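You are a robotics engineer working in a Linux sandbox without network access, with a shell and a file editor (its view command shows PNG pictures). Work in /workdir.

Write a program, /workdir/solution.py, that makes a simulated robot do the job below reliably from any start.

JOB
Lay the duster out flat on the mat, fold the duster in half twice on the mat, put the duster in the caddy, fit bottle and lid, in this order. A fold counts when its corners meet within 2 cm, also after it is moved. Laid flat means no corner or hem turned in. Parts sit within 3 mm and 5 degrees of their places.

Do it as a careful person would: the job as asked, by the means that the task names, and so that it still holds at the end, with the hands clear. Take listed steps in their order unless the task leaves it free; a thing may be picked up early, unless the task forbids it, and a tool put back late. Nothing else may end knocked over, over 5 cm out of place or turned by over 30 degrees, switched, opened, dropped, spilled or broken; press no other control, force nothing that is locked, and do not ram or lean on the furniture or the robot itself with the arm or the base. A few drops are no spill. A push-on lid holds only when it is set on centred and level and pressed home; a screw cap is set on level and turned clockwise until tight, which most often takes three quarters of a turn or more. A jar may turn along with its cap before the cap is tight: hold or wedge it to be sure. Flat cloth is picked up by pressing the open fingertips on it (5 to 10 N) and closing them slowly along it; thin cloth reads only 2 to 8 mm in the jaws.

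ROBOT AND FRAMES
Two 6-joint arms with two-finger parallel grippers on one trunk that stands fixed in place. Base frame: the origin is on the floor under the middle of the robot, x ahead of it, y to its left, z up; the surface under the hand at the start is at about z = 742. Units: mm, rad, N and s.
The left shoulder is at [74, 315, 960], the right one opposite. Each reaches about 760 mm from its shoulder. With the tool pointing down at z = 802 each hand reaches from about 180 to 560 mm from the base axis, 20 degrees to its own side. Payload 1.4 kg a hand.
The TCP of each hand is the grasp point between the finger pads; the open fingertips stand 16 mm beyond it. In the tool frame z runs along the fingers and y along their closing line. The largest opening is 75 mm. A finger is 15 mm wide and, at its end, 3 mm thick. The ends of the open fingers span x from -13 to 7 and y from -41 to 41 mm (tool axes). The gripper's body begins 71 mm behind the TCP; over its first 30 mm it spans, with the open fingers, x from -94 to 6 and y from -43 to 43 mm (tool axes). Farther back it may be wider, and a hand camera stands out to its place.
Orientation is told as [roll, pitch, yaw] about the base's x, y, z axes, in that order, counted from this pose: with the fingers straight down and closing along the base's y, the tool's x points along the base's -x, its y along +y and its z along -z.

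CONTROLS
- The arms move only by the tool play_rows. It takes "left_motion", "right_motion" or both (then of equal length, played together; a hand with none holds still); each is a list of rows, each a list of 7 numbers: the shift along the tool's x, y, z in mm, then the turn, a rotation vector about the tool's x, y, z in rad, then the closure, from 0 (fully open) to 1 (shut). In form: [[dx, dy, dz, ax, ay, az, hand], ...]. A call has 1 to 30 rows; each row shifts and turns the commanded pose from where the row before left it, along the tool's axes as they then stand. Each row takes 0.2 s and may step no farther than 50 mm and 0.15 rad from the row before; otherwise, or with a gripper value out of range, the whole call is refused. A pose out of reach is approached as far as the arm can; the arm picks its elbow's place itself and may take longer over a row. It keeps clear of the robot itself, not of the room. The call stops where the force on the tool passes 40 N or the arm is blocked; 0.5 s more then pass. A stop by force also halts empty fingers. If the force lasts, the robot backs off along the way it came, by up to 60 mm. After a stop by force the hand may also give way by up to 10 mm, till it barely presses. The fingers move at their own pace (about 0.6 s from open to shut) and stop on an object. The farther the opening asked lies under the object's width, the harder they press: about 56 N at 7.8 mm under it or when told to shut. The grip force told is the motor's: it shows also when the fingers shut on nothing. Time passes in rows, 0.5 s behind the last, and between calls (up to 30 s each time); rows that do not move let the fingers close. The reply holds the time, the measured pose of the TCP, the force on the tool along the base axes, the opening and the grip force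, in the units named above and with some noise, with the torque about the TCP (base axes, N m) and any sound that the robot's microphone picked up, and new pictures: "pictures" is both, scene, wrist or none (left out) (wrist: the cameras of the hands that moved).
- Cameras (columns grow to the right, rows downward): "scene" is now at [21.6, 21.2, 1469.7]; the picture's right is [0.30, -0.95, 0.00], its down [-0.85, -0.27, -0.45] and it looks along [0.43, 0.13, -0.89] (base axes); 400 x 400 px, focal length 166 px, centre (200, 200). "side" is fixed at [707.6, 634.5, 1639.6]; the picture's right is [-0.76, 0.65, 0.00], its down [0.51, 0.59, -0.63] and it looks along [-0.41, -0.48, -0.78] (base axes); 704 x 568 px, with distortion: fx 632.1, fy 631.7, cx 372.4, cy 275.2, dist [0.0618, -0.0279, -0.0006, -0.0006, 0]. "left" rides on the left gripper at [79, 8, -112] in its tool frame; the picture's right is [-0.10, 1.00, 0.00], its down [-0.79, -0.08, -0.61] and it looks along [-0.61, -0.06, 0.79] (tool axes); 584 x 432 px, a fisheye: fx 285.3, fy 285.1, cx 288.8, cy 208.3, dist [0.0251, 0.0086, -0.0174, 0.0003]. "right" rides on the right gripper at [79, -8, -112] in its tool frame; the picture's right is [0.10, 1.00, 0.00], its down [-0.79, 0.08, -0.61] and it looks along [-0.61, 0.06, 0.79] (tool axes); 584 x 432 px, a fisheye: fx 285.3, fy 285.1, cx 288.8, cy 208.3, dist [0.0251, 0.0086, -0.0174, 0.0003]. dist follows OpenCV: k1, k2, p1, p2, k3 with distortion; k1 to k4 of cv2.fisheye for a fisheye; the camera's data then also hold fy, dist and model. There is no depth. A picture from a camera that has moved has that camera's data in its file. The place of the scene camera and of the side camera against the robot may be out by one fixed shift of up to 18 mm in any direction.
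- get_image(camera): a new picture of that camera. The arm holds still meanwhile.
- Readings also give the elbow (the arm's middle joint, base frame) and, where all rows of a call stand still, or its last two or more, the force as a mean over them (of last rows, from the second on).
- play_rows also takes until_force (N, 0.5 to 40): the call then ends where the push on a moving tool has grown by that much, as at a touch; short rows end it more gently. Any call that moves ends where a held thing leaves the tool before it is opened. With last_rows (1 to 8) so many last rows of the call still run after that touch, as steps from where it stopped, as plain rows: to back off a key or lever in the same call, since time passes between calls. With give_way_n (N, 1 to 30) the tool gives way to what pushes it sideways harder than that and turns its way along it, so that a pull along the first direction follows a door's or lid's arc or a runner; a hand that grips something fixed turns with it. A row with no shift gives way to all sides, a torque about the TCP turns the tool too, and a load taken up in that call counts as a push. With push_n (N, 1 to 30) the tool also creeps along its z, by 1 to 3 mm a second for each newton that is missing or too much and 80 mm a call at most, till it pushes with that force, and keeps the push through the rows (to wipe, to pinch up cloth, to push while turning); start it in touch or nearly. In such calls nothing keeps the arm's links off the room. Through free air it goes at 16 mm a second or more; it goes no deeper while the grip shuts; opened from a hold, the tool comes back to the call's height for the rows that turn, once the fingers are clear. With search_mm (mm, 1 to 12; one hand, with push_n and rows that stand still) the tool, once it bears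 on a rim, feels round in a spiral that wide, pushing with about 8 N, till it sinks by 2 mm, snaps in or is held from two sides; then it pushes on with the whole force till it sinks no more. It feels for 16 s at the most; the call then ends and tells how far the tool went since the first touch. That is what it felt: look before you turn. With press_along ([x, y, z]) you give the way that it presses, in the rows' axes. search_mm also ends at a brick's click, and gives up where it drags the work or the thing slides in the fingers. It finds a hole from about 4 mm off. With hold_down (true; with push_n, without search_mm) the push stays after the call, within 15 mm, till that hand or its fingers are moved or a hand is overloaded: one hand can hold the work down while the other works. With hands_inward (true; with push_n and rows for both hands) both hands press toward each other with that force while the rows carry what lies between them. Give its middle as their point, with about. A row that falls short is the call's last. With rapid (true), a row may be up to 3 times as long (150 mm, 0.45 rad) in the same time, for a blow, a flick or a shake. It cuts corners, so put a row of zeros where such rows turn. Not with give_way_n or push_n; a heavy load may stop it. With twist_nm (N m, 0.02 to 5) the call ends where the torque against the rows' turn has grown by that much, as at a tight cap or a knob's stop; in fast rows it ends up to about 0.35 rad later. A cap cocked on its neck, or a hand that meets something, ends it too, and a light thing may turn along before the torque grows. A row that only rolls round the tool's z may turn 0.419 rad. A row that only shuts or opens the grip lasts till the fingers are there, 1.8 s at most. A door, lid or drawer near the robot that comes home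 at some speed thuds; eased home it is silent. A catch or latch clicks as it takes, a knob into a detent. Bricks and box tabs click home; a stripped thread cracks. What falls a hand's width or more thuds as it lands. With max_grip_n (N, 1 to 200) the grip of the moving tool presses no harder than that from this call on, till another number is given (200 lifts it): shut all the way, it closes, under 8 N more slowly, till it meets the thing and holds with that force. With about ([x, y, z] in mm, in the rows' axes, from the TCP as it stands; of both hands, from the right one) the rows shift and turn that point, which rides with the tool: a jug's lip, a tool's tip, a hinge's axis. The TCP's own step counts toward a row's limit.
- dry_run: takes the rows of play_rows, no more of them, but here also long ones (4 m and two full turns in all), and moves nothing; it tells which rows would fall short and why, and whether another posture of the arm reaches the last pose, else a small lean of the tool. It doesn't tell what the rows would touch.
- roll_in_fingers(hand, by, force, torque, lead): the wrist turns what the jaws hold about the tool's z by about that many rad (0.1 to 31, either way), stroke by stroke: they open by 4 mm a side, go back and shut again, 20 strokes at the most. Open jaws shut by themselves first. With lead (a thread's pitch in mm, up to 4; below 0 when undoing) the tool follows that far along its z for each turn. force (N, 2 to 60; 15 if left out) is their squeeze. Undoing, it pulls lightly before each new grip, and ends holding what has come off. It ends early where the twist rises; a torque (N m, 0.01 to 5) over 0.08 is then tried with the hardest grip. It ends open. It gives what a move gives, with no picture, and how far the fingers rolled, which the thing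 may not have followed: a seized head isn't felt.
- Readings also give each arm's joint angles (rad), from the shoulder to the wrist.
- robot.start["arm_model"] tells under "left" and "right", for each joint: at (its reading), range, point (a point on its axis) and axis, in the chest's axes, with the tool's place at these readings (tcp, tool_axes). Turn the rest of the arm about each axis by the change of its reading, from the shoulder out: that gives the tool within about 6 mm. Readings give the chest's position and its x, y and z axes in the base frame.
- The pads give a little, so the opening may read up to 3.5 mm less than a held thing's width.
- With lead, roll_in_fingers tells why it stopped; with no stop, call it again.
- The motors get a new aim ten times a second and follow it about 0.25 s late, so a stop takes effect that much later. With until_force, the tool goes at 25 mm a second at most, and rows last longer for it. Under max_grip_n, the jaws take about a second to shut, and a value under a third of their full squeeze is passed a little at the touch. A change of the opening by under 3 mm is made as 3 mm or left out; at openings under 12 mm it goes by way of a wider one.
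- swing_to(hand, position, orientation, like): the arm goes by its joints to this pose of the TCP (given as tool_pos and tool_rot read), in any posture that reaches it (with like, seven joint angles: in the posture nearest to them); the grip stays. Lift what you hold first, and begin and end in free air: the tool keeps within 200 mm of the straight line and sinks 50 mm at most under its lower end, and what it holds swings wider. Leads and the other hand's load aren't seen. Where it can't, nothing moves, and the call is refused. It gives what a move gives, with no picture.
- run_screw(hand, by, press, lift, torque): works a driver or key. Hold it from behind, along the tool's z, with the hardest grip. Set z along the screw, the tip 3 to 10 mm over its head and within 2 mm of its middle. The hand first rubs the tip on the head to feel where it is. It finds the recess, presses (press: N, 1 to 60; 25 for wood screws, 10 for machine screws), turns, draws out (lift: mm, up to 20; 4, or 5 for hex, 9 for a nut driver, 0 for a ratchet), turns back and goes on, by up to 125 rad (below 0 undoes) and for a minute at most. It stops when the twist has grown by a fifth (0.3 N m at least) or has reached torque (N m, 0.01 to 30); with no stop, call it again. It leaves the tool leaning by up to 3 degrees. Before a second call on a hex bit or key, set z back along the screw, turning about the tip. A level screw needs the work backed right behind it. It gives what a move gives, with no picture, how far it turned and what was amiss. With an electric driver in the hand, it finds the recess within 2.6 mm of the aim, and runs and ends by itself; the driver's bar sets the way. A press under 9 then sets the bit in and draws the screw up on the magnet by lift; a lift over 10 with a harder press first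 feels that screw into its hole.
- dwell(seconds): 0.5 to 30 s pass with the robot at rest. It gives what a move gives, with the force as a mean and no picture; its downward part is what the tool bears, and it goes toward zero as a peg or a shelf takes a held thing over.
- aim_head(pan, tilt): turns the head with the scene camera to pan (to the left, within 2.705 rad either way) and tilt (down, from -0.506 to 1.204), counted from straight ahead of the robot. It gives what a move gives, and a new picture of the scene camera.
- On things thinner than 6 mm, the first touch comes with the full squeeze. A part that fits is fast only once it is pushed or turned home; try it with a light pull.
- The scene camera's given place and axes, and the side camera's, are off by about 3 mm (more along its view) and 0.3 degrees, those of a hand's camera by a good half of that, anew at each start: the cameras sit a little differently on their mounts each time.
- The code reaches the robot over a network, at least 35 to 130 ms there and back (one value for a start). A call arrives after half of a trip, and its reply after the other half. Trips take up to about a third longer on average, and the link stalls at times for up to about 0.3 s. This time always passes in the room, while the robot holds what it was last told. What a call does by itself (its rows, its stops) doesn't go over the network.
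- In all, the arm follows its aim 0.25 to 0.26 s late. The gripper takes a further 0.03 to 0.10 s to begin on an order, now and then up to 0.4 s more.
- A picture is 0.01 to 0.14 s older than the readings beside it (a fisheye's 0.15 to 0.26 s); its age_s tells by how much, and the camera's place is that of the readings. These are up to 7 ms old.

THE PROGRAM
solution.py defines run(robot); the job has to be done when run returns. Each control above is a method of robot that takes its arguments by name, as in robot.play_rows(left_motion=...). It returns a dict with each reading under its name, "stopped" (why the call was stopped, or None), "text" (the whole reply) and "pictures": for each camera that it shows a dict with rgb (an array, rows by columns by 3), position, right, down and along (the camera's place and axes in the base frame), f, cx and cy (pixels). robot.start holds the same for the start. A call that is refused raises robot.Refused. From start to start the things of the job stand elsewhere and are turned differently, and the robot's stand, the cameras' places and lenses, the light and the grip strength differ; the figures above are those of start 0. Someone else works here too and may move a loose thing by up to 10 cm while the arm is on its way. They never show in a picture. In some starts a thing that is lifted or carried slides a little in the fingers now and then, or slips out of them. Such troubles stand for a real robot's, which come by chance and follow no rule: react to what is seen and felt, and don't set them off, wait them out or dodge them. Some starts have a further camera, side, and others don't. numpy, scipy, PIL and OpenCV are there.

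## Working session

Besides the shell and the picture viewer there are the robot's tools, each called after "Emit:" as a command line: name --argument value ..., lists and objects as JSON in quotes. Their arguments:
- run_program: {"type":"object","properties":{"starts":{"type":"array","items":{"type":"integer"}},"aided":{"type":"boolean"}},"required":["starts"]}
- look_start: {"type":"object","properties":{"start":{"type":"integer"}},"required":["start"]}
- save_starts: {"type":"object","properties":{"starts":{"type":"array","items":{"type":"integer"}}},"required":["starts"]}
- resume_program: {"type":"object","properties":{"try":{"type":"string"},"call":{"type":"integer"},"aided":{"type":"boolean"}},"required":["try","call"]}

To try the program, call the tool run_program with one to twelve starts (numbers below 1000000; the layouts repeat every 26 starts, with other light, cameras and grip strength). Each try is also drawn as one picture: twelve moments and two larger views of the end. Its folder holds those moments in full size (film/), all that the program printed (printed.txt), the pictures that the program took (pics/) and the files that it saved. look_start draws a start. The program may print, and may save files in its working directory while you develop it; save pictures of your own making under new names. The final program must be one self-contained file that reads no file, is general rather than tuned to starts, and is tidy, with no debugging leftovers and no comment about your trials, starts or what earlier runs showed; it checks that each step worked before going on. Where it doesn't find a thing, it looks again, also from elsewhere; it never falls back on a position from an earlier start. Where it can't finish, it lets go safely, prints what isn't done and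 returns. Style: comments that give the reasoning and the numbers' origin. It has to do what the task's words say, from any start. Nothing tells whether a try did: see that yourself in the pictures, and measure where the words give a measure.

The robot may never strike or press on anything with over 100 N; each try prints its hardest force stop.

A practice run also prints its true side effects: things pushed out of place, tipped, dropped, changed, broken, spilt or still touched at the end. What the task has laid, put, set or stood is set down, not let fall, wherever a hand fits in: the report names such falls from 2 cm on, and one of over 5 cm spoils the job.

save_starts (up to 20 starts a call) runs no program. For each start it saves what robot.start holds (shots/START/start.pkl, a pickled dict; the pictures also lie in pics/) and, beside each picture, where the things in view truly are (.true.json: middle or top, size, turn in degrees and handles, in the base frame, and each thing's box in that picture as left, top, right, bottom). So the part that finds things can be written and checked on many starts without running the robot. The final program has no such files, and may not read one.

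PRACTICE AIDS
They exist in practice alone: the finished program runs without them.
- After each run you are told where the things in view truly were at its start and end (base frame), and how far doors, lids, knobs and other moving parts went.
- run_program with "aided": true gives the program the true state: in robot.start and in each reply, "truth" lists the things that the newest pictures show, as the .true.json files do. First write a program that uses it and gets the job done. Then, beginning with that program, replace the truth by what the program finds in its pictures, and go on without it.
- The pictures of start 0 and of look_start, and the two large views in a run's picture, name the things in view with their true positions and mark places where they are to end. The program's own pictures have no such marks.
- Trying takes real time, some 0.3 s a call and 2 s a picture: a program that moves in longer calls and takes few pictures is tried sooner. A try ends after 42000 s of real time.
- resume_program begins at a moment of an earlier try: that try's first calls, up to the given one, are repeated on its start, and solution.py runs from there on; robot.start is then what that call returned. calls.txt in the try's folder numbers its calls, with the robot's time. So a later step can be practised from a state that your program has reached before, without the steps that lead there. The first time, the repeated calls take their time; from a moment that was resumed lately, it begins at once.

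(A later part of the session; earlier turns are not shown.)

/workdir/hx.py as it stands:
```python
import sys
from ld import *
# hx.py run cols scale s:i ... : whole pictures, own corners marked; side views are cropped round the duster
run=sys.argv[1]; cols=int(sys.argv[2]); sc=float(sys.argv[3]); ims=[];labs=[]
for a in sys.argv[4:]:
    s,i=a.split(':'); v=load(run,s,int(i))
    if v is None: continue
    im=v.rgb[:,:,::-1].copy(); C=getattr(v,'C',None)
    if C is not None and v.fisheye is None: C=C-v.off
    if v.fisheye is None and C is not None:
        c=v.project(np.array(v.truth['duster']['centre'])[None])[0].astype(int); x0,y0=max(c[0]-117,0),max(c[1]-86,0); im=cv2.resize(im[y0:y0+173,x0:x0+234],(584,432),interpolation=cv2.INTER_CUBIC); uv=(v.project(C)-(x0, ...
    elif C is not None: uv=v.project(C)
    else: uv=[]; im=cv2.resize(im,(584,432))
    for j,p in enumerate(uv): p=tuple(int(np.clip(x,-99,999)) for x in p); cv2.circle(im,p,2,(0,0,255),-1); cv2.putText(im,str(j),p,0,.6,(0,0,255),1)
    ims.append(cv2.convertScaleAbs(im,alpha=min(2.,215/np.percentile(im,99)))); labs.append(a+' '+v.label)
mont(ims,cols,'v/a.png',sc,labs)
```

```bash
cd /workdir; cat src/p07_pinching.py
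```

```text
# ----------------------------------------------------------------------------
# Pinching the duster
# ----------------------------------------------------------------------------

PRESS = 6.0         # N; the task says 5 to 10
HELD = 0.9          # empty jaws read 0, one doubled layer about 1.6 mm
# Ways to pinch a corner, closing along one of its hems: how far the jaws' middle is along
# that hem and in from it, and their opening. The next is tried when one gets no hold.
PINCHES = [(25, 15, 42), (30, 17, 46), (39, 16, 44)]
PITCHES = sorted(np.arange(-0.5, 0.81, 0.1), key=abs)


def survey(rig, hands, square, distance=420):
    """Looks at the duster where it should be, and again from elsewhere if part of it is hidden; None if it is not on the mat."""
    duster, views = None, []
    for _ in range(3):
        views += look_at(rig, hands, spread_over(square, MAT_Z), distance, unlike=views)
        try:
            duster = Duster(views[-len(hands):], rig.mat.centre)
        except Failed:
            square, distance = rig.mat, 480
            continue
        if duster.unseen < 15 or len(hands) == 1:
            break
        square = Square(duster.centre, 0, np.abs(duster.border - duster.centre).max())
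    return duster


def stances_at(rig, hand, tips, yaws, pitches=PITCHES):
    """Ways to set both fingertips down at this place at about one of these yaws, as (cost, stance), the best first.

    Far places need the hand swung forward, which works only when it faces away from its shoulder."""
    found, home = [], bearing(hand, tips)
    wanted = wrap(np.array(yaws) - home)
    for yaw in {*np.clip(wanted[:, None] + (0, 0.2, -0.2, 0.45, -0.45, 0.8, -0.8), -1.8, 1.8).ravel()}:
        for pitch in pitches:
            # A swung hand stands on one edge of its fingers, which should be the one at this place.
            edge = at(5 * np.clip(pitch / 0.15, -1, 1) * along(home + yaw), 6 * abs(np.sin(pitch)))
            stance = Stance(tips + edge, home + yaw, pitch)
            pose = stance.leant(hand, 0)
            if (reaches(hand, *pose, spare=20) and reaches(hand, *stance.moved(25 * UP).leant(hand, 0))
                    and rig.room_gap(hand, inverse(hand, *pose)[0]) > 0):
                found.append((2.5 * np.abs(yaw - wanted).min() + 0.8 * abs(pitch), stance))
                break
    return sorted(found, key=lambda f: f[0])


class Grip:
    """A hand's way of pinching the duster by a spot of its outline.

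    The hand shifts by `draw` while the jaws shut, so that the finger on the
    side of the duster's body stays put and only the other one gathers cloth."""

    def __init__(self, spot, stance, bite, draw, cost, layers=0):
        self.spot, self.bite, self.cost = spot, bite, cost
        self.draw = float(draw @ left_of(along(stance.yaw)))
        # With one finger on the mat and one on so many layers, the hand is rolled to touch with both.
        self.step = 2.0 * layers * np.sign(self.draw)
        self.stance = Stance(stance.tips + layers * UP, stance.yaw, stance.pitch, np.arcsin(self.step / bite))

    def shift(self, stance):
        return at(self.draw * left_of(along(stance.yaw)), 0)

    def shut(self):
        return self.stance.moved(self.shift(self.stance))

    def over(self, height):
        """A swung hand comes down along its fingers."""
        return self.stance.moved(at(-max(self.stance.pitch, 0) * max(height - 12, 0) * along(self.stance.yaw), height))

    def approach(self):
        return self.over(75).moved(at(-12 * along(self.stance.yaw), 0))

    def overhang(self, way):
        """How far the spot lies beyond the shut jaws in this direction, as the cloth lay."""
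        return float((self.spot.tip - self.shut().tips)[:2] @ way)


def grips_at(rig, hand, spot, offset, closing, bite, drawn=False, cost=0.0, layers=0):
    """Grips at an offset from the spot that close along a direction, the best first."""
    tips = at(spot.tip[:2] + offset, MAT_Z)
    if any(box.distance(tips) < bite / 2 + 8 for box, _ in rig.room.values()):
        return []
    return [Grip(spot, stance, bite, drawn * bite / 2 * closing, cost + more, layers)
            for more, stance in stances_at(rig, hand, tips, heading(closing) + np.array([-0.5, 0.5]) * np.pi)]


def spot_grips(rig, hand, spot, style=0, toward=None):
    """Grips for a corner or a point of a hem, the best first; `toward` is the way to the other hand.

    The weave bends easily only along the hems, so the jaws close along one: if they can,
    across the way to the other hand, as the ridge in them would else run on as a long pleat."""
    reach, inset, bite = PINCHES[style]
    if not isinstance(spot, Corner):
        return grips_at(rig, hand, spot, -inset * spot.out, left_of(spot.out), bite)
    if spot.angle < 1.1:    # several layers rolled to a point
        return grips_at(rig, hand, spot, -32 * spot.out, left_of(spot.out), 45)
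    grips = []
    for way, run, side in zip(spot.ways, spot.runs, (1, -1)):
        offset = (reach + inset * max(1 / np.tan(spot.angle), 0)) * way + side * inset * left_of(way)
        cost = 0.6 * ramp(run, 70, 30) + (0 if toward is None else 2.5 * abs(way @ unit(toward)))
        grips += grips_at(rig, hand, spot, offset, way, bite, drawn=True, cost=cost)
    return sorted(grips, key=lambda grip: grip.cost)


def grips_gap(rig, grips):
    """The least clearance on the way down to these grips and while they shut."""
    return rig.stance_gap(*({hand: stage(grip) for hand, grip in grips.items()}
                            for stage in (Grip.approach, lambda grip: grip.stance, Grip.shut)))


def holding(rig):
    return [hand for hand, arm in rig.arms.items() if arm.grip and arm.closure == 1 and HELD < arm.width < 24]


def find_again(view, spot):
    """How far from where it was seen before a close look shows the spot; None if the duster is not there."""
    sighting, shifts = Sighting(view, spot.tip, 90), []
    if isinstance(spot, Corner):
        for other in sighting.corners:
            point, miss = meeting((spot.eye, other.eye), (spot.tip, other.tip))
            level = view.on_plane(view.project(other.tip), spot.tip[2])[0]
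            # Two looks from much the same side don't tell the height.
            crossed = norm(np.cross(unit(point - spot.eye), unit(point - other.eye))) > 0.35
            tip = point if crossed and miss < 5 and MAT_Z - 4 < point[2] < MAT_Z + 40 else level
            if other.out @ spot.out > 0.6 and norm(tip[:2] - spot.tip[:2]) < 24:
                shifts.append(at(tip - spot.tip, 0))
    elif not spot.raised:
        steps = np.arange(-20.0, 21.0)
        cells = sighting.cell(spot.tip[:2] + np.outer(steps, spot.out))
        cloth = sighting.cloth[cells]
        edges = np.flatnonzero(cloth[:-1] & ~cloth[1:] & ~sighting.blind[cells][1:])
        shifts = [at(steps[edge] * spot.out, 0) for edge in edges]
    if shifts:
        return min(shifts, key=norm)
    inner, outer = (sighting.cell(spot.tip[:2] + np.outer(reach, spot.out)) for reach in ((-14, -32), (22, 45)))
    return np.zeros(3) if (sighting.cloth | sighting.hidden)[inner].any() and not sighting.cloth[outer].all() else None


def pinch(rig, grips, force=PRESS, lift=30):
    """Pinches up the duster with {hand: grip}, and tells which hands got hold of it.

    Someone may have moved it while the arm was on its way, so each hand looks again from close by."""
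    for hand, grip in grips.items():
        rig.arms[hand].closure, rig.arms[hand].grip = 1 - grip.bite / OPENING, grip
    rig.swing({hand: grip.approach() for hand, grip in grips.items()}, still=3)
    shifts = {hand: find_again(rig.look(hand), grip.spot) if grip.spot else np.zeros(3) for hand, grip in grips.items()}
    if any(shift is None for shift in shifts.values()):
        raise Failed("the duster is no longer where it was")

    def over(height):
        return {hand: grip.over(height).moved(shifts[hand]) for hand, grip in grips.items()}

    rig.line((over(40), 25), (over(12), 14), still=1)
    rig.settle(grips, tries=1)
    rig.line((over(2), 10))
    rig.press(grips, force)
    dev_pinch(rig, grips, shifts) #DEV
    rig.rub({hand: grip.shift(grip.stance) for hand, grip in grips.items()}, dict.fromkeys(grips, 0.0), force, 6, still=2)
    rig.line((rig.shifted(grips, 10 * UP), 8), (rig.shifted(grips, lift * UP), 15))
    say('lifted', [rig.arms[h].width for h in grips]) #DEV
    missed = [hand for hand in grips if hand not in holding(rig)]
    if missed:  # a mere wisp of cloth must not be dragged off
        rig.grip(dict.fromkeys(missed, 30))
    return [hand for hand in grips if hand not in missed]


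def take_hold(rig, grips):
    """Pinches; a hand that misses tries the other ways of pinching its spot."""
    pinch(rig, grips)
    for hand, grip in grips.items():
        for style in range(1, len(PINCHES)):
            if hand in holding(rig):
                break
            # Like the first in yaw, as the way on was planned with that.
            choices = [g for g in spot_grips(rig, hand, grip.spot, style) if grips_gap(rig, {hand: g}) > 0]
            if choices:
                pinch(rig, {hand: min(choices, key=lambda g: g.cost + abs(wrap(g.stance.yaw - grip.stance.yaw)))})
    return holding(rig)


def let_go(rig, hands, wider=22):
    """Opens on the mat as the pinch closed, and further, which smooths its ridge out again; then rises."""
    arms = {hand: rig.arms[hand] for hand in hands}
    widths = {hand: min(arm.grip.bite + wider, OPENING) for hand, arm in arms.items()}
    rig.press(hands, 2.5)
    rig.rub({hand: -arm.grip.shift(arm.stance) * widths[hand] / arm.grip.bite for hand, arm in arms.items()}, widths, 2.5, 7)
    rise(rig, hands)


def rise(rig, hands):
    for hand in hands:
        rig.arms[hand].grip = None
    rig.line((rig.shifted(hands, 20 * UP), 10), (rig.shifted(hands, 100 * UP), 40))


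class TwoHands:
    """Both hands on the duster, to be moved and turned as one."""

    def __init__(self, stances):
        self.stances = stances
        left, right = stances["left"].tips, stances["right"].tips
        self.width, self.middle, self.line = norm(left - right), (left + right)[:2] / 2, heading(left - right)

    def yaw(self, hand, place, twist):
        """The hand's yaw, counted from its bearing, when it has turned along with the duster."""
        stance = self.stances[hand]
        home = bearing(hand, stance.tips)
        return wrap(stance.yaw - home) + twist + home - bearing(hand, place)

    def over(self, middle, height, twist, width):
        places = {hand: middle + side * along(self.line + twist) * width / 2 for hand, side in SIDE.items()}
        return {hand: Stance(at(place, MAT_Z + height), bearing(hand, place) + np.clip(self.yaw(hand, place, twist), -1.8, 1.8))
                for hand, place in places.items()}


def set_down(rig):
    """Lowers whatever the hands still hold of the duster, well inside the mat's edges, and lets go."""
    hands = holding(rig)
    if hands:
        middle = np.mean([rig.arms[hand].stance.tips for hand in hands], axis=0)
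        shift = at(rig.floor.nearest(middle, 130) - middle[:2], 0)
        # From over the caddy it must first clear the rim, hanging at full length.
        up = max(1020 - middle[2], 0) * UP if rig.floor.outside(middle) > 20 else 0 * UP
        rig.line((rig.shifted(hands, up), 30), (rig.shifted(hands, up + shift), 30),
                 ({hand: s.raised_to(MAT_Z + 8) for hand, s in rig.shifted(hands, shift).items()}, 20))
        let_go(rig, hands, 0)


def retreat(rig):
    """After a knock or a failed step: lets go, and gets both hands up and away."""
    for attempt in range(4):
        try:
            if attempt < 2:
                set_down(rig)
            rig.grip(dict.fromkeys(SIDE, 55), still=2, max_grip_n=200)
            for arm in rig.arms.values():
                arm.grip = None
            low = [hand for hand, arm in rig.arms.items() if arm.stance.tips[2] < 850]
            if low and (attempt % 2 or rig.arms_gap({}) > -5):
                rig.follow([{hand: backed(rig.arms[hand].goal, distance) for hand in low} for distance in (25, 70)])
            park(rig, SIDE)
            return
        except Failed as failure:
            print("while backing off:", failure)
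            say('FAILED retreat', failure) #DEV
```

```bash
cd /workdir; python3 hx.py 038 4 0.8 50:0 50:3 50:4 50:5 50:6 50:7 50:8 50:9 50:10 50:11 50:12 50:14
```

```text
(no output)
```

View /workdir/v/a.png

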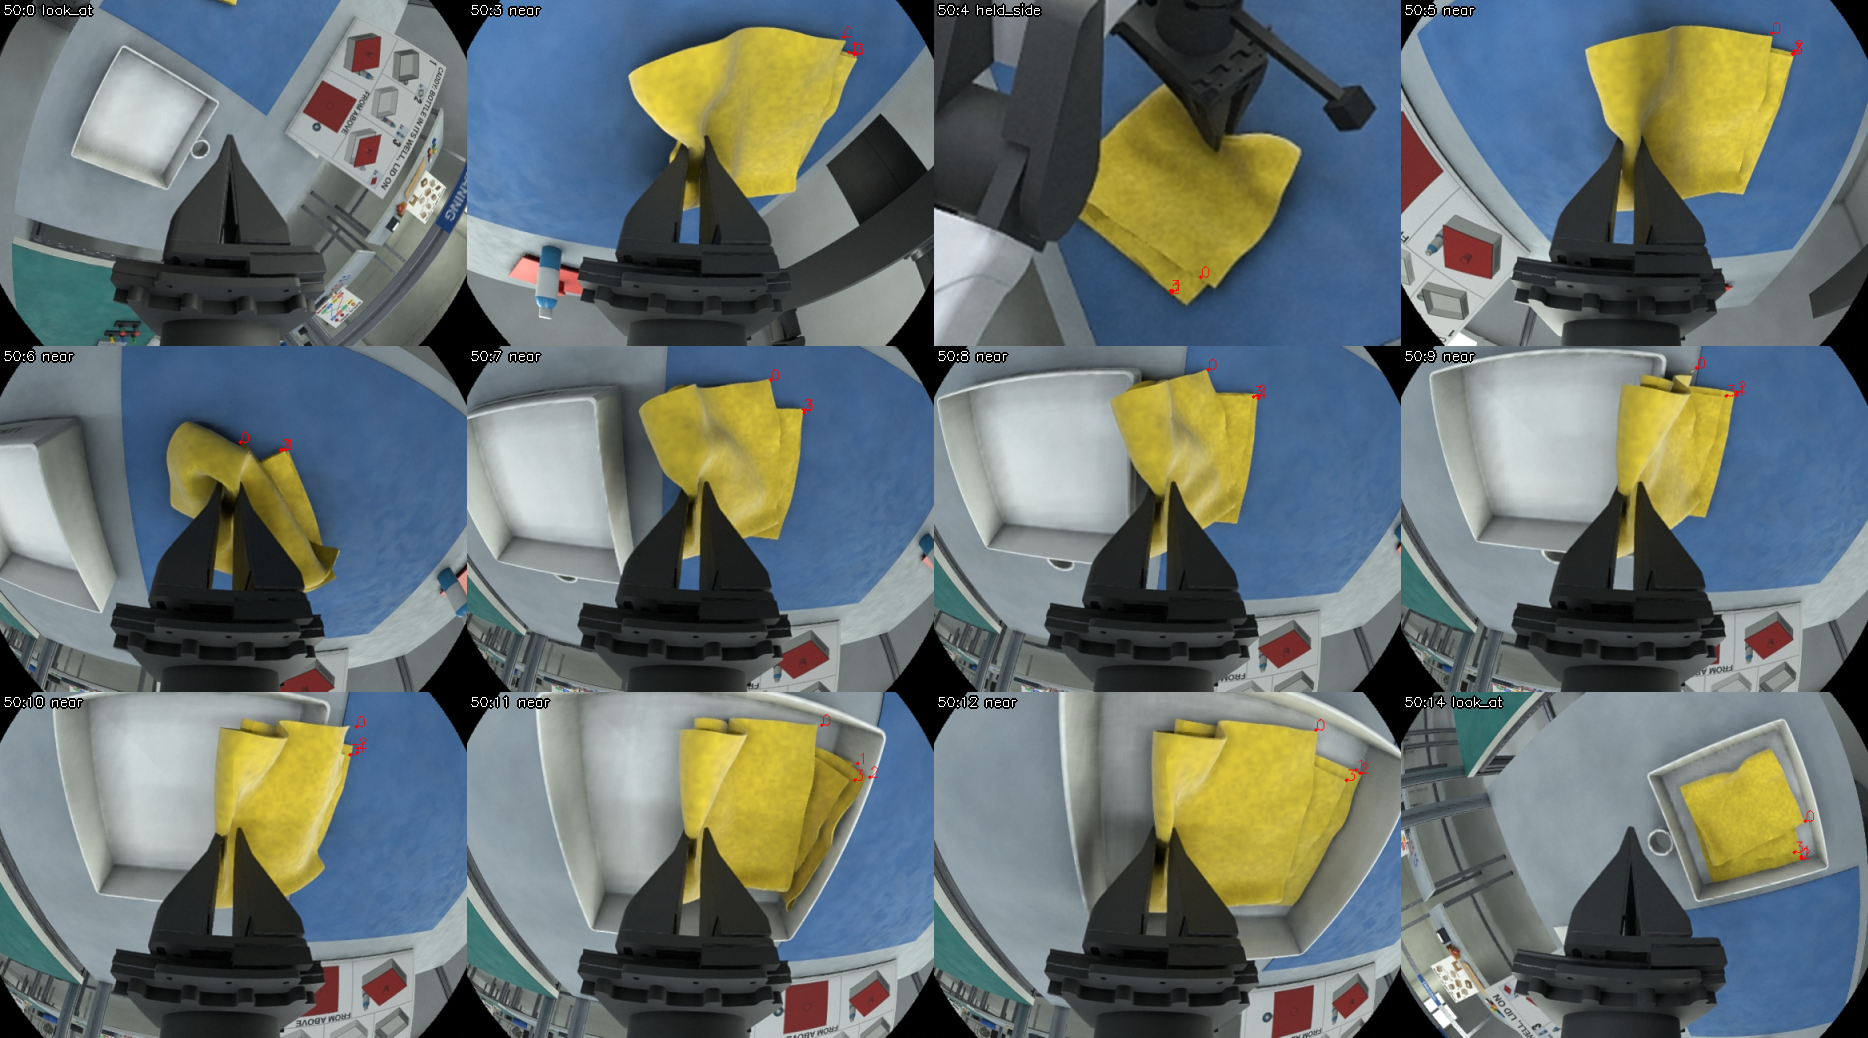

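```bash
cd /workdir; for r in runs/0[23]*; do echo "== $r"; grep -h "PK \|VARIANT" $r/dev.txt 2>/dev/null | cut -c1-190; done | tail -90
```

```text
== runs/020_start45
== runs/021_start45
== runs/022_start45
== runs/023_start45
== runs/024_start45
== runs/025_start45
== runs/026_start50
== runs/027_start50
[0 312s] VARIANT 0 {'bite': 38, 'inner': 25, 'drawn': 1, 'layers': 2, 'hover': 0, 'keep': 0, 'force': 3} {'bite': 44, 'inner': 30, 'drawn': 0, 'layers': 0, 'hover': 8, 'keep': 0, 'force': 0}
== runs/028_start50
[0 312s] VARIANT 1 {'bite': 32, 'inner': 18, 'drawn': 1, 'layers': 2, 'hover': 0, 'keep': 0, 'force': 3} {'bite': 40, 'inner': 28, 'drawn': 1, 'layers': 4, 'hover': 0, 'keep': 0, 'force': 3}
== runs/029_start50
[0 312s] VARIANT 2 {'bite': 40, 'inner': 26, 'drawn': 0, 'layers': 0, 'hover': 4, 'keep': 0, 'force': 0} {'bite': 52, 'inner': 40, 'drawn': 1, 'layers': 4, 'hover': 0, 'keep': 0, 'force': 3}
== runs/030_start50
[2 271s] VARIANT 0 {'bite': 44, 'inner': 30, 'drawn': 0, 'layers': 0, 'hover': 8, 'keep': 0, 'force': 0}
== runs/031_start50
[2 271s] VARIANT 0 {'bite': 44, 'inner': 30, 'drawn': 0, 'layers': 0, 'hover': 8, 'keep': 0, 'force': 0}
== runs/032_start50
[2 271s] VARIANT 0 {'bite': 44, 'inner': 30, 'drawn': 0, 'layers': 0, 'hover': 8, 'keep': 0, 'force': 0}
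== runs/033_start50
[2 271s] VARIANT 0 {'bite': 44, 'inner': 30, 'drawn': 0, 'layers': 0, 'hover': 8, 'keep': 0, 'force': 0}
[64 382s] PK held [[20, 1, 18], [-10, 1, 1], [-10, -2, 5], [0, 1, 8]] at [343.  -68.8] max 34.48 tips [430.8  53.1 762.8] w 1.80
[66 388s] PK turned [[-4, -20, 19], [2, 8, 1], [0, 10, 5], [2, 2, 8]] at [342.   49.4] max 34.84 tips [436.6 -62.  766.5] w 1.80
[68 391s] PK carried [[-6, -21, 21], [3, 9, 1], [1, 10, 5], [1, 2, 7]] at [350.2 -81.1] max 37.16 tips [ 438.  -175.7  824.7] w 1.80
[70 394s] PK carried [[-9, -13, 40], [3, 4, 1], [1, 7, 2], [4, 2, 6]] at [ 357.2 -157.1] max 44.20 tips [ 439.5 -269.7  807.9] w 1.80
[73 397s] PK inside [[-10, -32, 15], [3, 11, 3], [2, 12, 7], [6, 9, 13]] at [ 356.7 -229.1] max 46.50 tips [ 441.  -362.1  758.4] w 1.80
== runs/034_start50
[2 271s] VARIANT 0 {'bite': 56, 'inner': 46, 'drawn': 1, 'layers': 4, 'hover': 0, 'keep': 1, 'force': 6}
[65 387s] PK held [[13, 14, 14], [-5, -8, 1], [-4, -9, 5], [-4, 4, 6]] at [332.5 -64.8] max 31.26 tips [391.7  42.2 758.1] w 3.80
[68 396s] PK turned [[11, -10, 9], [-6, 4, 1], [-10, 4, 4], [4, 2, 5]] at [331.2  13.9] max 25.73 tips [407.9 -72.6 766.2] w 3.50
[70 399s] PK carried [[13, -7, 13], [-7, 5, 1], [-10, -1, 5], [4, 3, 5]] at [ 340.5 -134.1] max 26.23 tips [ 430.8 -183.2  825.4] w 3.50
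[72 401s] PK carried [[3, -12, 63], [-4, 6, 37], [-8, 0, 54], [8, 6, 54]] at [ 354.2 -179.6] max 31.84 tips [ 441.  -273.9  804.8] w 3.50
[75 404s] PK inside [[6, -9, 12], [-6, 7, 3], [-6, -4, 12], [8, 6, 7]] at [ 352.  -268.1] max 21.93 tips [ 443.9 -363.7  759.7] w 3.50
== runs/035_start50
== runs/036_start50
[66 393s] PK held [[8, -18, 7], [-11, -20, 1], [-11, -22, 4], [15, 60, 3]] at [344.7  -0.6] max 86.98 tips [399.1  96.5 761.6] w 4.50
[71 408s] PK inside [[34, 13, 9], [-29, 14, 26], [-28, 17, 34], [23, -44, 5]] at [ 374.5 -256.1] max 84.63 tips [ 441.6 -346.5  762.8] w 4.50
== runs/037_start50
[70 401s] PK held [[16, -1, 11], [-4, 2, 1], [-6, -1, 3], [-6, 0, 5]] at [336.  -72.1] max 23.79 tips [399.6  36.8 757.1] w 4.20
[74 415s] PK inside [[-2, -14, 10], [-6, 4, 3], [-6, 2, 6], [12, 6, 6]] at [ 359.  -234.6] max 24.74 tips [ 441.5 -343.1  759.6] w 3.80
== runs/038_start50
[0 379s] VARIANT 0 {'stages': 1}
[4 385s] PK before (short,inward,z) [[-1, -2, 3], [-1, 0, 5], [15, -5, 13]] at [336.2 -70.3 748.2] max 20.64 head 0.38 tips [ 431.6 -228.2 1042.2] w 0.00
[14 400s] PK held (short,inward,z) [[-3, -1, 2], [-2, 0, 4], [19, -10, 8]] at [342.7 -74.3 746.5] max 23.77 head 0.38 tips [400.4  37.8 758.7] w 8.80
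[16 404s] PK carried (short,inward,z) [[2, -3, 3], [2, -1, 4], [24, -12, 5]] at [377.5 -65.1 746. ] max 26.87 head -0.18 tips [497.4 -18.6 783.9] w 9.10
[18 408s] PK carried (short,inward,z) [[4, -2, 3], [4, -2, 5], [32, -8, 0]] at [351.7 -46.3 745. ] max 33.02 head -1.37 tips [377.9 -74.5 768.3] w 8.80
[20 410s] PK carried (short,inward,z) [[3, -3, 3], [3, -3, 5], [35, -26, 0]] at [339.5 -50.8 745. ] max 43.05 head -1.47 tips [ 400.6 -130.8  809.4] w 8.80
[22 412s] PK carried (short,inward,z) [[2, -4, 3], [7, -3, 4], [47, -29, 2]] at [ 347.2 -104.8  745.2] max 55.70 head -1.33 tips [ 415.3 -172.4  827.6] w 8.80
[24 413s] PK carried (short,inward,z) [[1, -4, 4], [12, 1, 4], [43, -25, 10]] at [ 361.  -135.3  747.5] max 50.97 head -1.40 tips [ 431.7 -215.7  831.9] w 8.80
[26 415s] PK carried (short,inward,z) [[1, -4, 1], [10, 4, 6], [30, -23, 42]] at [ 370.  -155.6  755.2] max 56.65 head -1.53 tips [ 438.4 -257.8  816.7] w 8.80
[28 416s] PK carried (short,inward,z) [[0, 4, 16], [4, 11, 6], [21, -19, -23]] at [ 369.  -207.3  773.8] max 49.46 head -1.49 tips [ 438.2 -301.7  778.7] w 8.80
[31 418s] PK inside (short,inward,z) [[-2, 1, 3], [11, 10, 4], [52, -15, 4]] at [ 368.2 -219.3  747.8] max 56.62 head -1.59 tips [ 442.3 -344.8  757.8] w 8.80
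[36 425s] PK after (short,inward,z) [[-3, 1, 3], [11, 10, 4], [51, -16, 5]] at [ 368.  -218.8  748. ] max 56.96 head -1.58 tips [ 507.8 -327.4  957.1] w 0.00
```

```bash
cd /workdir; cat src/p03_arm.py
```

```text
# ----------------------------------------------------------------------------
# The arms: self-calibration on the mat, and moves that allow for friction
# ----------------------------------------------------------------------------

class Calibration:
    """Kalman filter for how an arm truly stands, given its readings.

    The readings are off by up to 6 degrees. Every hand picture that shows the
    mat's edges tells the camera's true pose, and so trains this model. All
    places in the program are thereby counted from the mat.

    Unknowns, as (mean, spread), from fits of this model to the arms:"""

    PRIOR = np.array(
        [(0, .015), (0, .02), (0, .02), (0, .05), (0, .05), (0, .06)]              # joint offsets, rad
        + [(.42, .15), (.08, .05), (.05, .05), (.07, .1), (.15, .1), (.12, .1)]    # twist per rad of lag
        + [(0, 1e-6), (.0008, .0005), (0, .0015), (.007, .004), (.008, .01), (.004, .01)]  # sag per N m
        + [(0, 1.5), (0, 1.5), (0, 4), (0, .003), (0, .003), (0, .003)]            # tool shift and turn
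        + [(6, 14), (0, 14), (0, 5), (0, .008), (-.015, .008)])                    # base shift and lean
    UNMODELLED = np.diag(np.square([0.8, 0.8, 0.6, 0.002, 0.002, 0.002]))          # what such fits leave

    def __init__(self, hand):
        self.hand = hand
        self.mean = self.PRIOR[:, 0].copy()
        self.cov = np.diag(self.PRIOR[:, 1] ** 2)

    def pose(self, q, lag):
        """The true TCP and tool axes, and how they change with the unknowns."""
        p, rot, points, axes = forward(self.hand, q)
        # Rough masses (kg) of the links and the hand; only the trend with posture matters.
        masses = [(1, points[1:3].mean(0), 1.2), (2, points[2:4].mean(0), 1.0),
                  (4, points[4], 0.85), (5, p - rot @ (30, 0, 95), 0.8)]
        load = 9.81e-3 * sum(m * (np.arange(6) <= link) * cross2(c - points, axes) for link, c, m in masses)
        m = self.mean
        p, rot, points, axes = forward(self.hand, q + m[:6] + m[6:12] * lag + m[12:18] * load)
        joints = np.vstack([np.cross(axes, p - points).T, axes.T])
        arm, lean = p + rot @ m[18:21] - points[0], turn([m[27], m[28], 0])
        base = np.vstack([np.c_[np.eye(3), np.cross(np.eye(3)[:2], arm).T], np.c_[np.zeros((3, 3)), np.eye(3)[:, :2]]])
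        slope = np.hstack([joints, joints * lag, joints * load, np.kron(np.eye(2), rot), base])
        return points[0] + m[24:27] + lean @ arm, lean @ rot @ turn(m[21:24]), slope

    def joints_for(self, p, rot):
        """The readings at which the tool truly has this pose. At an end stop it gives up 1 degree rather than 1 mm."""
        q, weights = np.clip(inverse(self.hand, p, rot)[0], JOINT_MIN, JOINT_MAX), np.repeat((1, 57), 3)
        for _ in range(6):
            true_p, true_rot, slope = self.pose(q, np.zeros(6))
            error = weights * np.r_[p - true_p, turn_vector(rot @ true_rot.T)]
            bounds = np.maximum(JOINT_MIN - q, -0.3), np.minimum(JOINT_MAX - q, 0.3)
            step = lsq_linear(weights[:, None] * slope[:, :6], error, bounds, method="bvls").x
            q = q + step
            if norm(step) < 0.002:
                break
        return q

    def correct(self, view, read, q, lag, mat):
        """Gives the view its true place, and the tool's as view.tool; learns from the mat's edges, if given."""
        p, rot, slope = self.pose(q, lag)
        offset, mount = read[1].T @ (view.p - read[0]), read[1].T @ view.rot
        rays = []
        if mat is not None:
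            rays = view.rays(mat_border(view))
            rays = rays[np.abs(mat.outside(border_misfit(mat, MAT_Z, rays, p + rot @ offset, rot @ mount)[1])) < 90]
        spread = slope @ self.cov @ slope.T + self.UNMODELLED
        whiten = np.linalg.cholesky(np.linalg.inv(spread)).T
        x, view.support = np.zeros(6), 0

        def misfit(x):
            tool = turn(x[3:]) @ rot
            return view.focal[0] * border_misfit(mat, MAT_Z, rays, p + x[:3] + tool @ offset, tool @ mount)[0]

        def slope_at(x):
            steps = np.diag([0.1] * 3 + [0.0003] * 3)
            return np.array([(misfit(x + s) - misfit(x - s)) / (2 * s.sum()) for s in steps]).T

        if len(rays) >= 30:
            # Neighbouring border points err together, so each counts as if good to 1 px only.
            first = np.clip(view.focal[0] * np.sqrt(np.trace(spread[3:, 3:])) + 2, 3, 25)
            for width in np.repeat(np.geomspace(first, 0.7, 5), 3):
                r, grad = misfit(x), slope_at(x)
                # What hides the mat gives false edges inside it, never outside.
                weight = 1 / (1 + (r / width / np.where(r > 0, 1 + width / 8, 1)) ** 2) ** 2 / max(width / 2, 1) ** 2
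                info = grad.T @ (weight[:, None] * grad)
                pull = grad.T @ (weight * (grad @ x - r))
                x = np.linalg.solve(info + whiten.T @ whiten, pull)
            r = misfit(x)
            support = int(np.sum(np.abs(r) < 0.8))
            if support >= max(25, 0.4 * len(r)) and np.mean(r > 2.5) < 0.08 and norm(whiten @ x) < 7:
                view.support = support
                gain = self.cov @ slope.T @ whiten.T @ whiten
                self.mean += gain @ x
                self.cov -= gain @ (spread - np.linalg.inv(info + whiten.T @ whiten)) @ gain.T
            else:
                x = np.zeros(6)
        view.tool = p + x[:3], turn(x[3:]) @ rot
        view.p, view.rot = view.tool[0] + view.tool[1] @ offset, view.tool[1] @ mount
        view.surprise = x


class Arm:
    # Friction leaves each joint about this far short of its command (readings against commands).
    FRICTION = np.array([0.005, 0.018, 0.016, 0.011, 0.010, 0.009])
    STIFFNESS = np.array([80.0, 80.0, 80.0, 10.0, 10.0, 10.0])   # N m / rad; agrees with the force readings

    def __init__(self, hand, reply):
        self.hand = hand
        self.calibration = Calibration(hand)
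        self.closure = 0.0
        self.grip = None    # how it pinches the duster, while it does
        self.in_step = True     # whether the commanded pose is known exactly
        self.take(reply)
        self.anchor()

    def take(self, reply):
        rot = Rotation.from_euler("xyz", reply[self.hand + "_tool_rot"]).as_matrix() @ FINGERS_DOWN
        self.read = np.array(reply[self.hand + "_tool_pos"], float), rot
        self.q = inverse(self.hand, *self.read)[0]
        self.width, self.joints = reply[self.hand + "_width"], list(reply[self.hand + "_joint angles"])
        self.squeeze = reply[self.hand + "_finger_force"]
        self.force = np.array(reply.get(self.hand + "_mean force", reply[self.hand + "_force"]), float)

    def anchor(self):
        """Takes the present readings for the commanded pose."""
        self.sent, self.aim, self.lead = self.read, self.q.copy(), np.zeros(6)
        self.goal = self.pose()
        self.stance = stance_of(*self.goal)

    def lag(self):
        return np.clip(self.q - inverse(self.hand, *self.sent)[0], -0.04, 0.04)

    def pose(self):
        return self.calibration.pose(self.q, self.lag())[:2]

    def tips(self):
        p, rot = self.pose()
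        return p + rot @ (-3, 0, TIP)

    def command(self, q):
        """Joint command that brings the arm to q: it leads by the friction, the way each joint goes."""
        step = q - self.aim
        moving = np.abs(step) > 0.0015
        self.lead = np.where(moving, np.sign(step) * self.FRICTION, self.lead)
        self.aim = np.where(moving, q, self.aim)
        return np.clip(q + self.lead, JOINT_MIN - 0.03, JOINT_MAX + 0.03)

    def pushing(self, pose, force, point=(-3, 0, TIP)):
        """Joint command for a pose in which a point of the tool bears on something: it bends the soft joints just so far."""
        self.goal, q = pose, self.calibration.joints_for(*pose)
        p, rot, points, axes = forward(self.hand, q)
        return self.command(q + np.cross(axes, p + rot @ point - points) @ force / 1000 / self.STIFFNESS)

    def row_to(self, q, closure):
        p, rot = forward(self.hand, q)[:2]
        row = [*(self.sent[1].T @ (p - self.sent[0])), *turn_vector(self.sent[1].T @ rot), closure]
        self.sent = p, rot
        return [float(v) for v in row]


def rest_stance(hand):
    """Up and out to the side, out of the other hand's way and of the head's view."""
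    return Stance((280, 400 * SIDE[hand], 965), 0, 0.15)


def raised(hand, p, rot):
    """This pose moved up over everything on the table, and inward where the reach asks for it."""
    inward = -at(along(bearing(hand, p)), 0)
    for back in range(0, 120, 15):
        higher = at(p, max(p[2], 915)) + back * inward
        if reaches(hand, higher, rot, spare=5, margin=0):
            return higher, rot
    return p, rot


def rows_needed(hand, q0, q1):
    """A row may go 50 mm and 0.15 rad at most; the fastest eighth of the move sets the pace.

    Shoulder and elbow lift the arm's weight, and fall behind if asked for more than 0.1 rad a row."""
    poses = [forward(hand, q)[:2] for q in np.linspace(q0, q1, 9)]
    pace = max(max(norm(p1 - p0) / 46, norm(turn_vector(rot0.T @ rot1)) / 0.138)
               for (p0, rot0), (p1, rot1) in zip(poses, poses[1:]))
    return max(1, int(np.ceil(8 * pace)), int(np.ceil((np.abs(q1 - q0) / (.14, .1, .1, .16, .16, .16)).max())))


def straight(starts, legs):
    """The hands' stances at each row on straight lines; each leg is ({hand: stance}, mm to a row)."""
    for goals, step in legs:
        # The yaw is counted from the arm's bearing, so it never passes the last joint's end stops.
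        ends = {hand: [np.r_[s.tips, wrap(s.yaw - bearing(hand, s.tips)), s.pitch, s.roll] for s in (starts[hand], goal)]
                for hand, goal in goals.items()}
        count = int(np.ceil(max(max(norm((b - a)[:3]) / step, norm((b - a)[3:]) / 0.12, 1) for a, b in ends.values())))
        for share in np.arange(1, count + 1) / count:
            between = {hand: a + share * (b - a) for hand, (a, b) in ends.items()}
            yield {hand: Stance(x[:3], x[3] + bearing(hand, x), *x[4:]) for hand, x in between.items()}
        starts = goals


class Rig:
    """Both arms and the cameras. Poses given to it are true ones: (TCP, tool axes)."""

    def __init__(self, robot):
        self.robot = robot
        self.arms = {hand: Arm(hand, robot.start) for hand in SIDE}
        self.mat = self.caddy = None
        self.floor = None   # the part of the mat that is clear of other things
        self.room = {}      # boxes to keep out of, by name, as (footprint, top)

    def take(self, reply):
        for arm in self.arms.values():
            arm.take(reply)
        return reply

    def angles(self, hand):
        return inverse(hand, *self.arms[hand].goal)[0]

    def room_gap(self, hand, q):
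        """How clear one arm is of the table, the boxes and the robot's body."""
        shape = balls(hand, q)
        gaps = [body_gap(hand, q), (shape[1:, 2] - shape[1:, 3]).min() - MAT_Z]
        for square, top in self.room.values():
            gaps.append((np.hypot(square.distance(shape), np.maximum(shape[:, 2] - top, 0)) - shape[:, 3]).min())
        return min(gaps)

    def arms_gap(self, angles):
        """How clear the arms are of each other with these hands at these joint angles, and the other as it stands.

        The robot refuses a row by its own readings, so those must be clear too; 12 mm are for the commands' lead."""
        angles = {hand: angles[hand] if hand in angles else self.angles(hand) for hand in SIDE}
        least = gap(*(balls(hand, q) for hand, q in angles.items()))
        if least < 60:
            errors = {hand: arm.calibration.mean for hand, arm in self.arms.items()}
            least = min(least + 6, gap(*(balls(hand, q - errors[hand][:6]) - np.r_[errors[hand][24:27], 0]
                                         for hand, q in angles.items())))
        return least - 12

    def clearance(self, angles):
        return min(self.arms_gap(angles), *(self.room_gap(hand, q) for hand, q in angles.items()))

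    def stance_gap(self, *steps):
        """The least clearance in mm over these {hand: stance}."""
        return min(self.clearance(angles_of(poses_of(stances))) for stances in steps)

    def kept_apart(self, stances):
        """Where the arms would meet, these hands lean away from each other until they don't."""
        left, right = (stances.get(hand, arm.stance).tips for hand, arm in self.arms.items())
        inward, best = unit(unit((right - left)[:2]) + (0, -1)), (-np.inf, stances)
        for lean in np.arange(0, 0.9, 0.04):
            leant = {hand: stance.swung(SIDE[hand] * lean * inward) for hand, stance in stances.items()}
            best = max(best, (self.arms_gap(angles_of(poses_of(leant))), leant), key=lambda b: b[0])
            if best[0] >= 0:
                break
        return best[1]

    def play(self, commands, still=0, **options):
        """Plays joint commands, given for each hand as a list of (angles, closure)."""
        steps = {hand: [] for hand in commands}
        last = {hand: inverse(hand, *self.arms[hand].sent)[0] for hand in commands}
        for step in zip(*commands.values()):
            parts = 1 if options.get("rapid") else max(rows_needed(hand, last[hand], q) for hand, (q, _) in zip(commands, step))
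            for hand, (q, closure) in zip(commands, step):
                steps[hand] += [(between, closure) for between in np.linspace(last[hand], q, parts + 1)[1:]]
                last[hand], self.arms[hand].closure = q, closure
        for hand in commands:
            steps[hand] += [(last[hand], self.arms[hand].closure)] * still
        count = max(map(len, steps.values()))
        for first in range(0, count, 30):
            rows = {hand + "_motion": [self.arms[hand].row_to(*step) for step in steps[hand][first:first + 30]]
                    for hand in commands}
            reply = self.take(self.robot.play_rows(**rows, **options))
            # A row that falls short ends the call as well, but is told under a name of its own.
            stopped = reply["stopped"] or next((name for name in reply if "out of reach" in name), None)
            if not stopped:
                continue
            say('SHORT', [reply[n] for n in reply if 'out of reach' in n], 'gap', self.arms_gap({h: a.q + a.calibration.mean[:6] for h, a in self.arms.items()}), [np.round(a.q, 3).tolist() for a in self.arms.values()]) #DEV
            for arm in self.arms.values():     # after a stop the robot commands the pose that it measures
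                arm.sent, arm.in_step = arm.read if arm.hand in commands else arm.sent, False
            if "left the tool" not in stopped or any(self.arms[hand].grip is None for hand in commands):
                for hand in commands:
                    self.arms[hand].anchor()
                raise Knocked(stopped)
            # Cloth that shifts between closing jaws stops a call too, so go on; the caller checks its grip.
            row = re.search(r"row (\d+)", stopped)
            done = min(first + (int(row.group(1)) if row else 30), count - 1)
            return self.play({hand: steps[hand][done:] for hand in commands}, **options)

    def fall_into_step(self, hand):
        """Rows only shift the commanded pose. After a call was cut short, this tells the robot the pose itself."""
        arm = self.arms[hand]
        angles = Rotation.from_matrix(arm.sent[1] @ FINGERS_DOWN).as_euler("xyz")
        try:
            before = arm.read[0] #DEV
            self.take(self.robot.swing_to(hand=hand, position=arm.sent[0].tolist(), orientation=angles.tolist(), like=arm.joints))
            say('INSTEP', hand, arm.read[0] - before) #DEV
            arm.in_step = True
        except self.robot.Refused as refusal:
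            print("swing_to:", refusal)

    def follow(self, path, still=0, **options):
        """Goes by the joints through a list of {hand: pose}, a row or more to each."""
        commands = {}
        for hand, goal in path[-1].items():
            arm = self.arms[hand]
            commands[hand] = [(arm.command(arm.calibration.joints_for(*poses[hand])), arm.closure) for poses in path]
            arm.goal = goal
        self.play(commands, still, **options)

    def parted(self, poses):
        """Poses a little way off, to which these hands get with the arms drawing apart from the start."""
        start = angles_of(poses)

        def moved(hand, outward, up):
            q = inverse(hand, poses[hand][0] + up * UP, poses[hand][1])[0]
            return q - (outward, 0, 0, 0, 0, 0)

        def merit(end):
            steps = [{hand: start[hand] + share * (q - start[hand]) for hand, q in end.items()} for share in (0.1, 0.4, 1)]
            room = min(0, *(self.room_gap(hand, q) for step in steps for hand, q in step.items()))
            return np.dot([self.arms_gap(step) for step in steps], (6, 1, 0.3)) + 8 * room

        ways = [[moved(hand, outward, up) for outward in (0, 0.2) for up in (0, 40) if up or not outward or p[2] > 790]
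                for hand, (p, _) in poses.items()]
        best = max((dict(zip(poses, ends)) for ends in product(*ways)), key=merit)
        return {hand: forward(hand, q)[:2] for hand, q in best.items()}

    def swing(self, goals, still=0):
        """By the joints to these poses or stances, round about if the straight way is not clear."""
        poses = {hand: goal.pose(hand) if isinstance(goal, Stance) else goal for hand, goal in goals.items()}
        now, first = {hand: self.arms[hand].goal for hand in goals}, []

        def aside(where):
            return {hand: stance_of(*pose).moved((0, 55 * SIDE[hand], 45)).pose(hand) for hand, pose in where.items()}

        def least_gap(route):
            stops = [np.array([*angles_of(stop).values()]) for stop in [now] + route + [poses]]
            return min(self.clearance(dict(zip(poses, q))) for a, b in zip(stops, stops[1:]) for q in np.linspace(a, b, 12))

        if self.arms_gap({}) < -5:  # from so near, the robot lets the arms only part
            now = self.parted(now)
            first = [now]
        rest = {hand: rest_stance(hand).pose(hand) for hand in goals}
        risen, above = ({hand: raised(hand, *where[hand]) for hand in goals} for where in (now, poses))
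        routes = [[], [above], [risen], [risen, above], [aside(poses)], [aside(now)], [aside(now), aside(poses)],
                  [risen, aside(above), aside(poses)], [aside(now), aside(risen), aside(above), aside(poses)]]
        routes += [[risen, {**risen, hand: above[hand]}, above] for hand in goals]
        routes += [[aside(risen), rest, {**rest, hand: aside(above)[hand]}, aside(above)] for hand in goals]
        enough = min(5, *(self.clearance(angles_of(end)) - 3 for end in (now, poses)))
        route = next((route for route in routes if least_gap(route) >= enough), None)
        if route is None:
            route = max(routes, key=least_gap)
            say('tight swing', least_gap(route), enough) #DEV
            if least_gap(route) < min(enough - 5, -18):   # more than the balls and boxes have to spare
                raise Failed("no clear way for the arm")
        for hand, goal in goals.items():
            self.arms[hand].stance = goal if isinstance(goal, Stance) else stance_of(*goal)
        self.follow(first + route + [poses], still)
        for hand in goals:
            if not self.arms[hand].in_step:
                self.fall_into_step(hand)
                self.follow([{hand: poses[hand]}], still)

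    def line(self, *legs, still=0, **options):
        """Straight from stance to stance; each leg is ({hand: stance}, mm to a row)."""
        steps = [self.kept_apart(stances) for stances in straight({hand: arm.stance for hand, arm in self.arms.items()}, legs)]
        for hand, stance in steps[-1].items():
            self.arms[hand].stance = stance
        self.follow([poses_of(stances) for stances in steps], still, **options)

    def shifted(self, hands, shift):
        return {hand: self.arms[hand].stance.moved(shift) for hand in hands}

    def press(self, hands, force, still=1):
        """Leans the fingertips on what is under them."""
        self.play({hand: [(self.arms[hand].pushing(self.arms[hand].goal, -share * force * UP), self.arms[hand].closure)
                          for share in (0.5, 1)] for hand in hands}, still)

    def rub(self, shifts, widths, force, rows, still=1):
        """Slides the hands by these shifts with a downward force, while the jaws go to these openings."""
        commands = {}
        for hand, shift in shifts.items():
            arm = self.arms[hand]
            closures = np.linspace(arm.closure, 1 - widths[hand] / OPENING, rows + 1)[1:]
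            # Small steps under 12 mm would go by way of a wider opening, so that part is one step.
            closures[:-1] = np.minimum(closures[:-1], 0.8)
            start, step, commands[hand] = arm.stance, arm.grip.step * (closures[-1] > 0.9), []
            for row, closure in enumerate(closures, 1):
                arm.stance = start.moved(shift * row / rows)
                if step:
                    arm.stance.roll = np.arcsin(step / max(OPENING * (1 - closure), 10 + 1.5 * abs(step)))
                # A row that only works the jaws may last 1.8 s; with a hair of roll it lasts 0.2 s.
                hair = (0, 0, 0, 0, 0, 0.002 * ((rows - row) % 2))
                commands[hand].append((arm.pushing(arm.stance.pose(hand), -force * UP) + hair, float(closure)))
        self.play(commands, still)

    def slide(self, legs, force):
        """Drags the fingertips over the mat with a downward force; each leg is a shift for each hand.

        The soft wrists would trail by 2 cm, so the commands also allow for friction of 0.6 times that force."""
        commands = {hand: [] for hand in legs[0]}
        for shifts in legs:
            rows = int(np.ceil(max(map(norm, shifts.values())) / 7))
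            for hand, shift in shifts.items():
                arm = self.arms[hand]
                for _ in range(rows):
                    arm.stance = arm.stance.moved(at(shift / rows, 0))
                    commands[hand].append((arm.pushing(arm.stance.pose(hand), force * at(0.6 * unit(shift), -1)), arm.closure))
        self.play(commands, still=1)

    def settle(self, hands, within=2.0, tries=3):
        """Takes out what friction has left between each hand and its goal."""
        for _ in range(tries):
            commands = {}
            for hand in hands:
                arm = self.arms[hand]
                p, rot = arm.pose()
                if norm(p - arm.goal[0]) + 100 * norm(turn_vector(rot @ arm.goal[1].T)) <= within + 0.5:
                    continue
                error = arm.calibration.joints_for(*arm.goal) - arm.calibration.joints_for(p, rot)
                lead, way = inverse(hand, *arm.sent)[0] - arm.q, np.sign(error)
                # A joint that is pushed the right way already needs the rest of the way on top;
                # one that must turn back needs its friction the other way as well.
                moving = np.abs(error) > np.array([1, 1, 1, 2, 2, 4]) * 0.001
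                arm.lead = np.where(moving, way * np.maximum(way * lead, 0.85 * Arm.FRICTION), lead)
                arm.aim = arm.q + error * moving
                commands[hand] = [(arm.aim + arm.lead, arm.closure)]
            if not commands:
                return
            self.play(commands, still=1)

    def grip(self, widths, still=0, **options):
        """Moves the jaws to these openings; the row lasts until they are there."""
        self.play({hand: [(inverse(hand, *self.arms[hand].sent)[0], 1 - width / OPENING)]
                   for hand, width in widths.items()}, still, **options)

    def look(self, hand, learn=True):
        """A picture from a hand at rest, with its true place. learn=False leaves the calibration alone."""
        arm = self.arms[hand]
        for _ in range(4):
            view = View(self.robot.get_image(camera=hand)["pictures"][hand])
            # A picture is older than its given place, so it is of use only if the arm had come to rest.
            if norm(view.p - arm.read[0] - arm.read[1] @ hand_camera(hand)[0]) < 2.5:
                break
            say('stale', norm(view.p - arm.read[0] - arm.read[1] @ hand_camera(hand)[0])) #DEV
            self.take(self.robot.dwell(seconds=0.5))
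        arm.calibration.correct(view, arm.read, arm.q, arm.lag(), self.mat if learn else None)
        rows, cols = view.rgb.shape[:2]
        covered = behind_gripper(np.stack(np.meshgrid(np.arange(cols), np.arange(rows)), -1), arm.width).astype(np.uint8)
        for *centre, radius in balls(OTHER[hand], self.angles(OTHER[hand])):
            size = view.focal[0] * (radius + 15) / max(norm(centre - view.p), 100)
            cv2.circle(covered, tuple(int(x) for x in view.project(centre)[0]), int(size), 1, -1)
        view.covered = covered > 0
        return view
```

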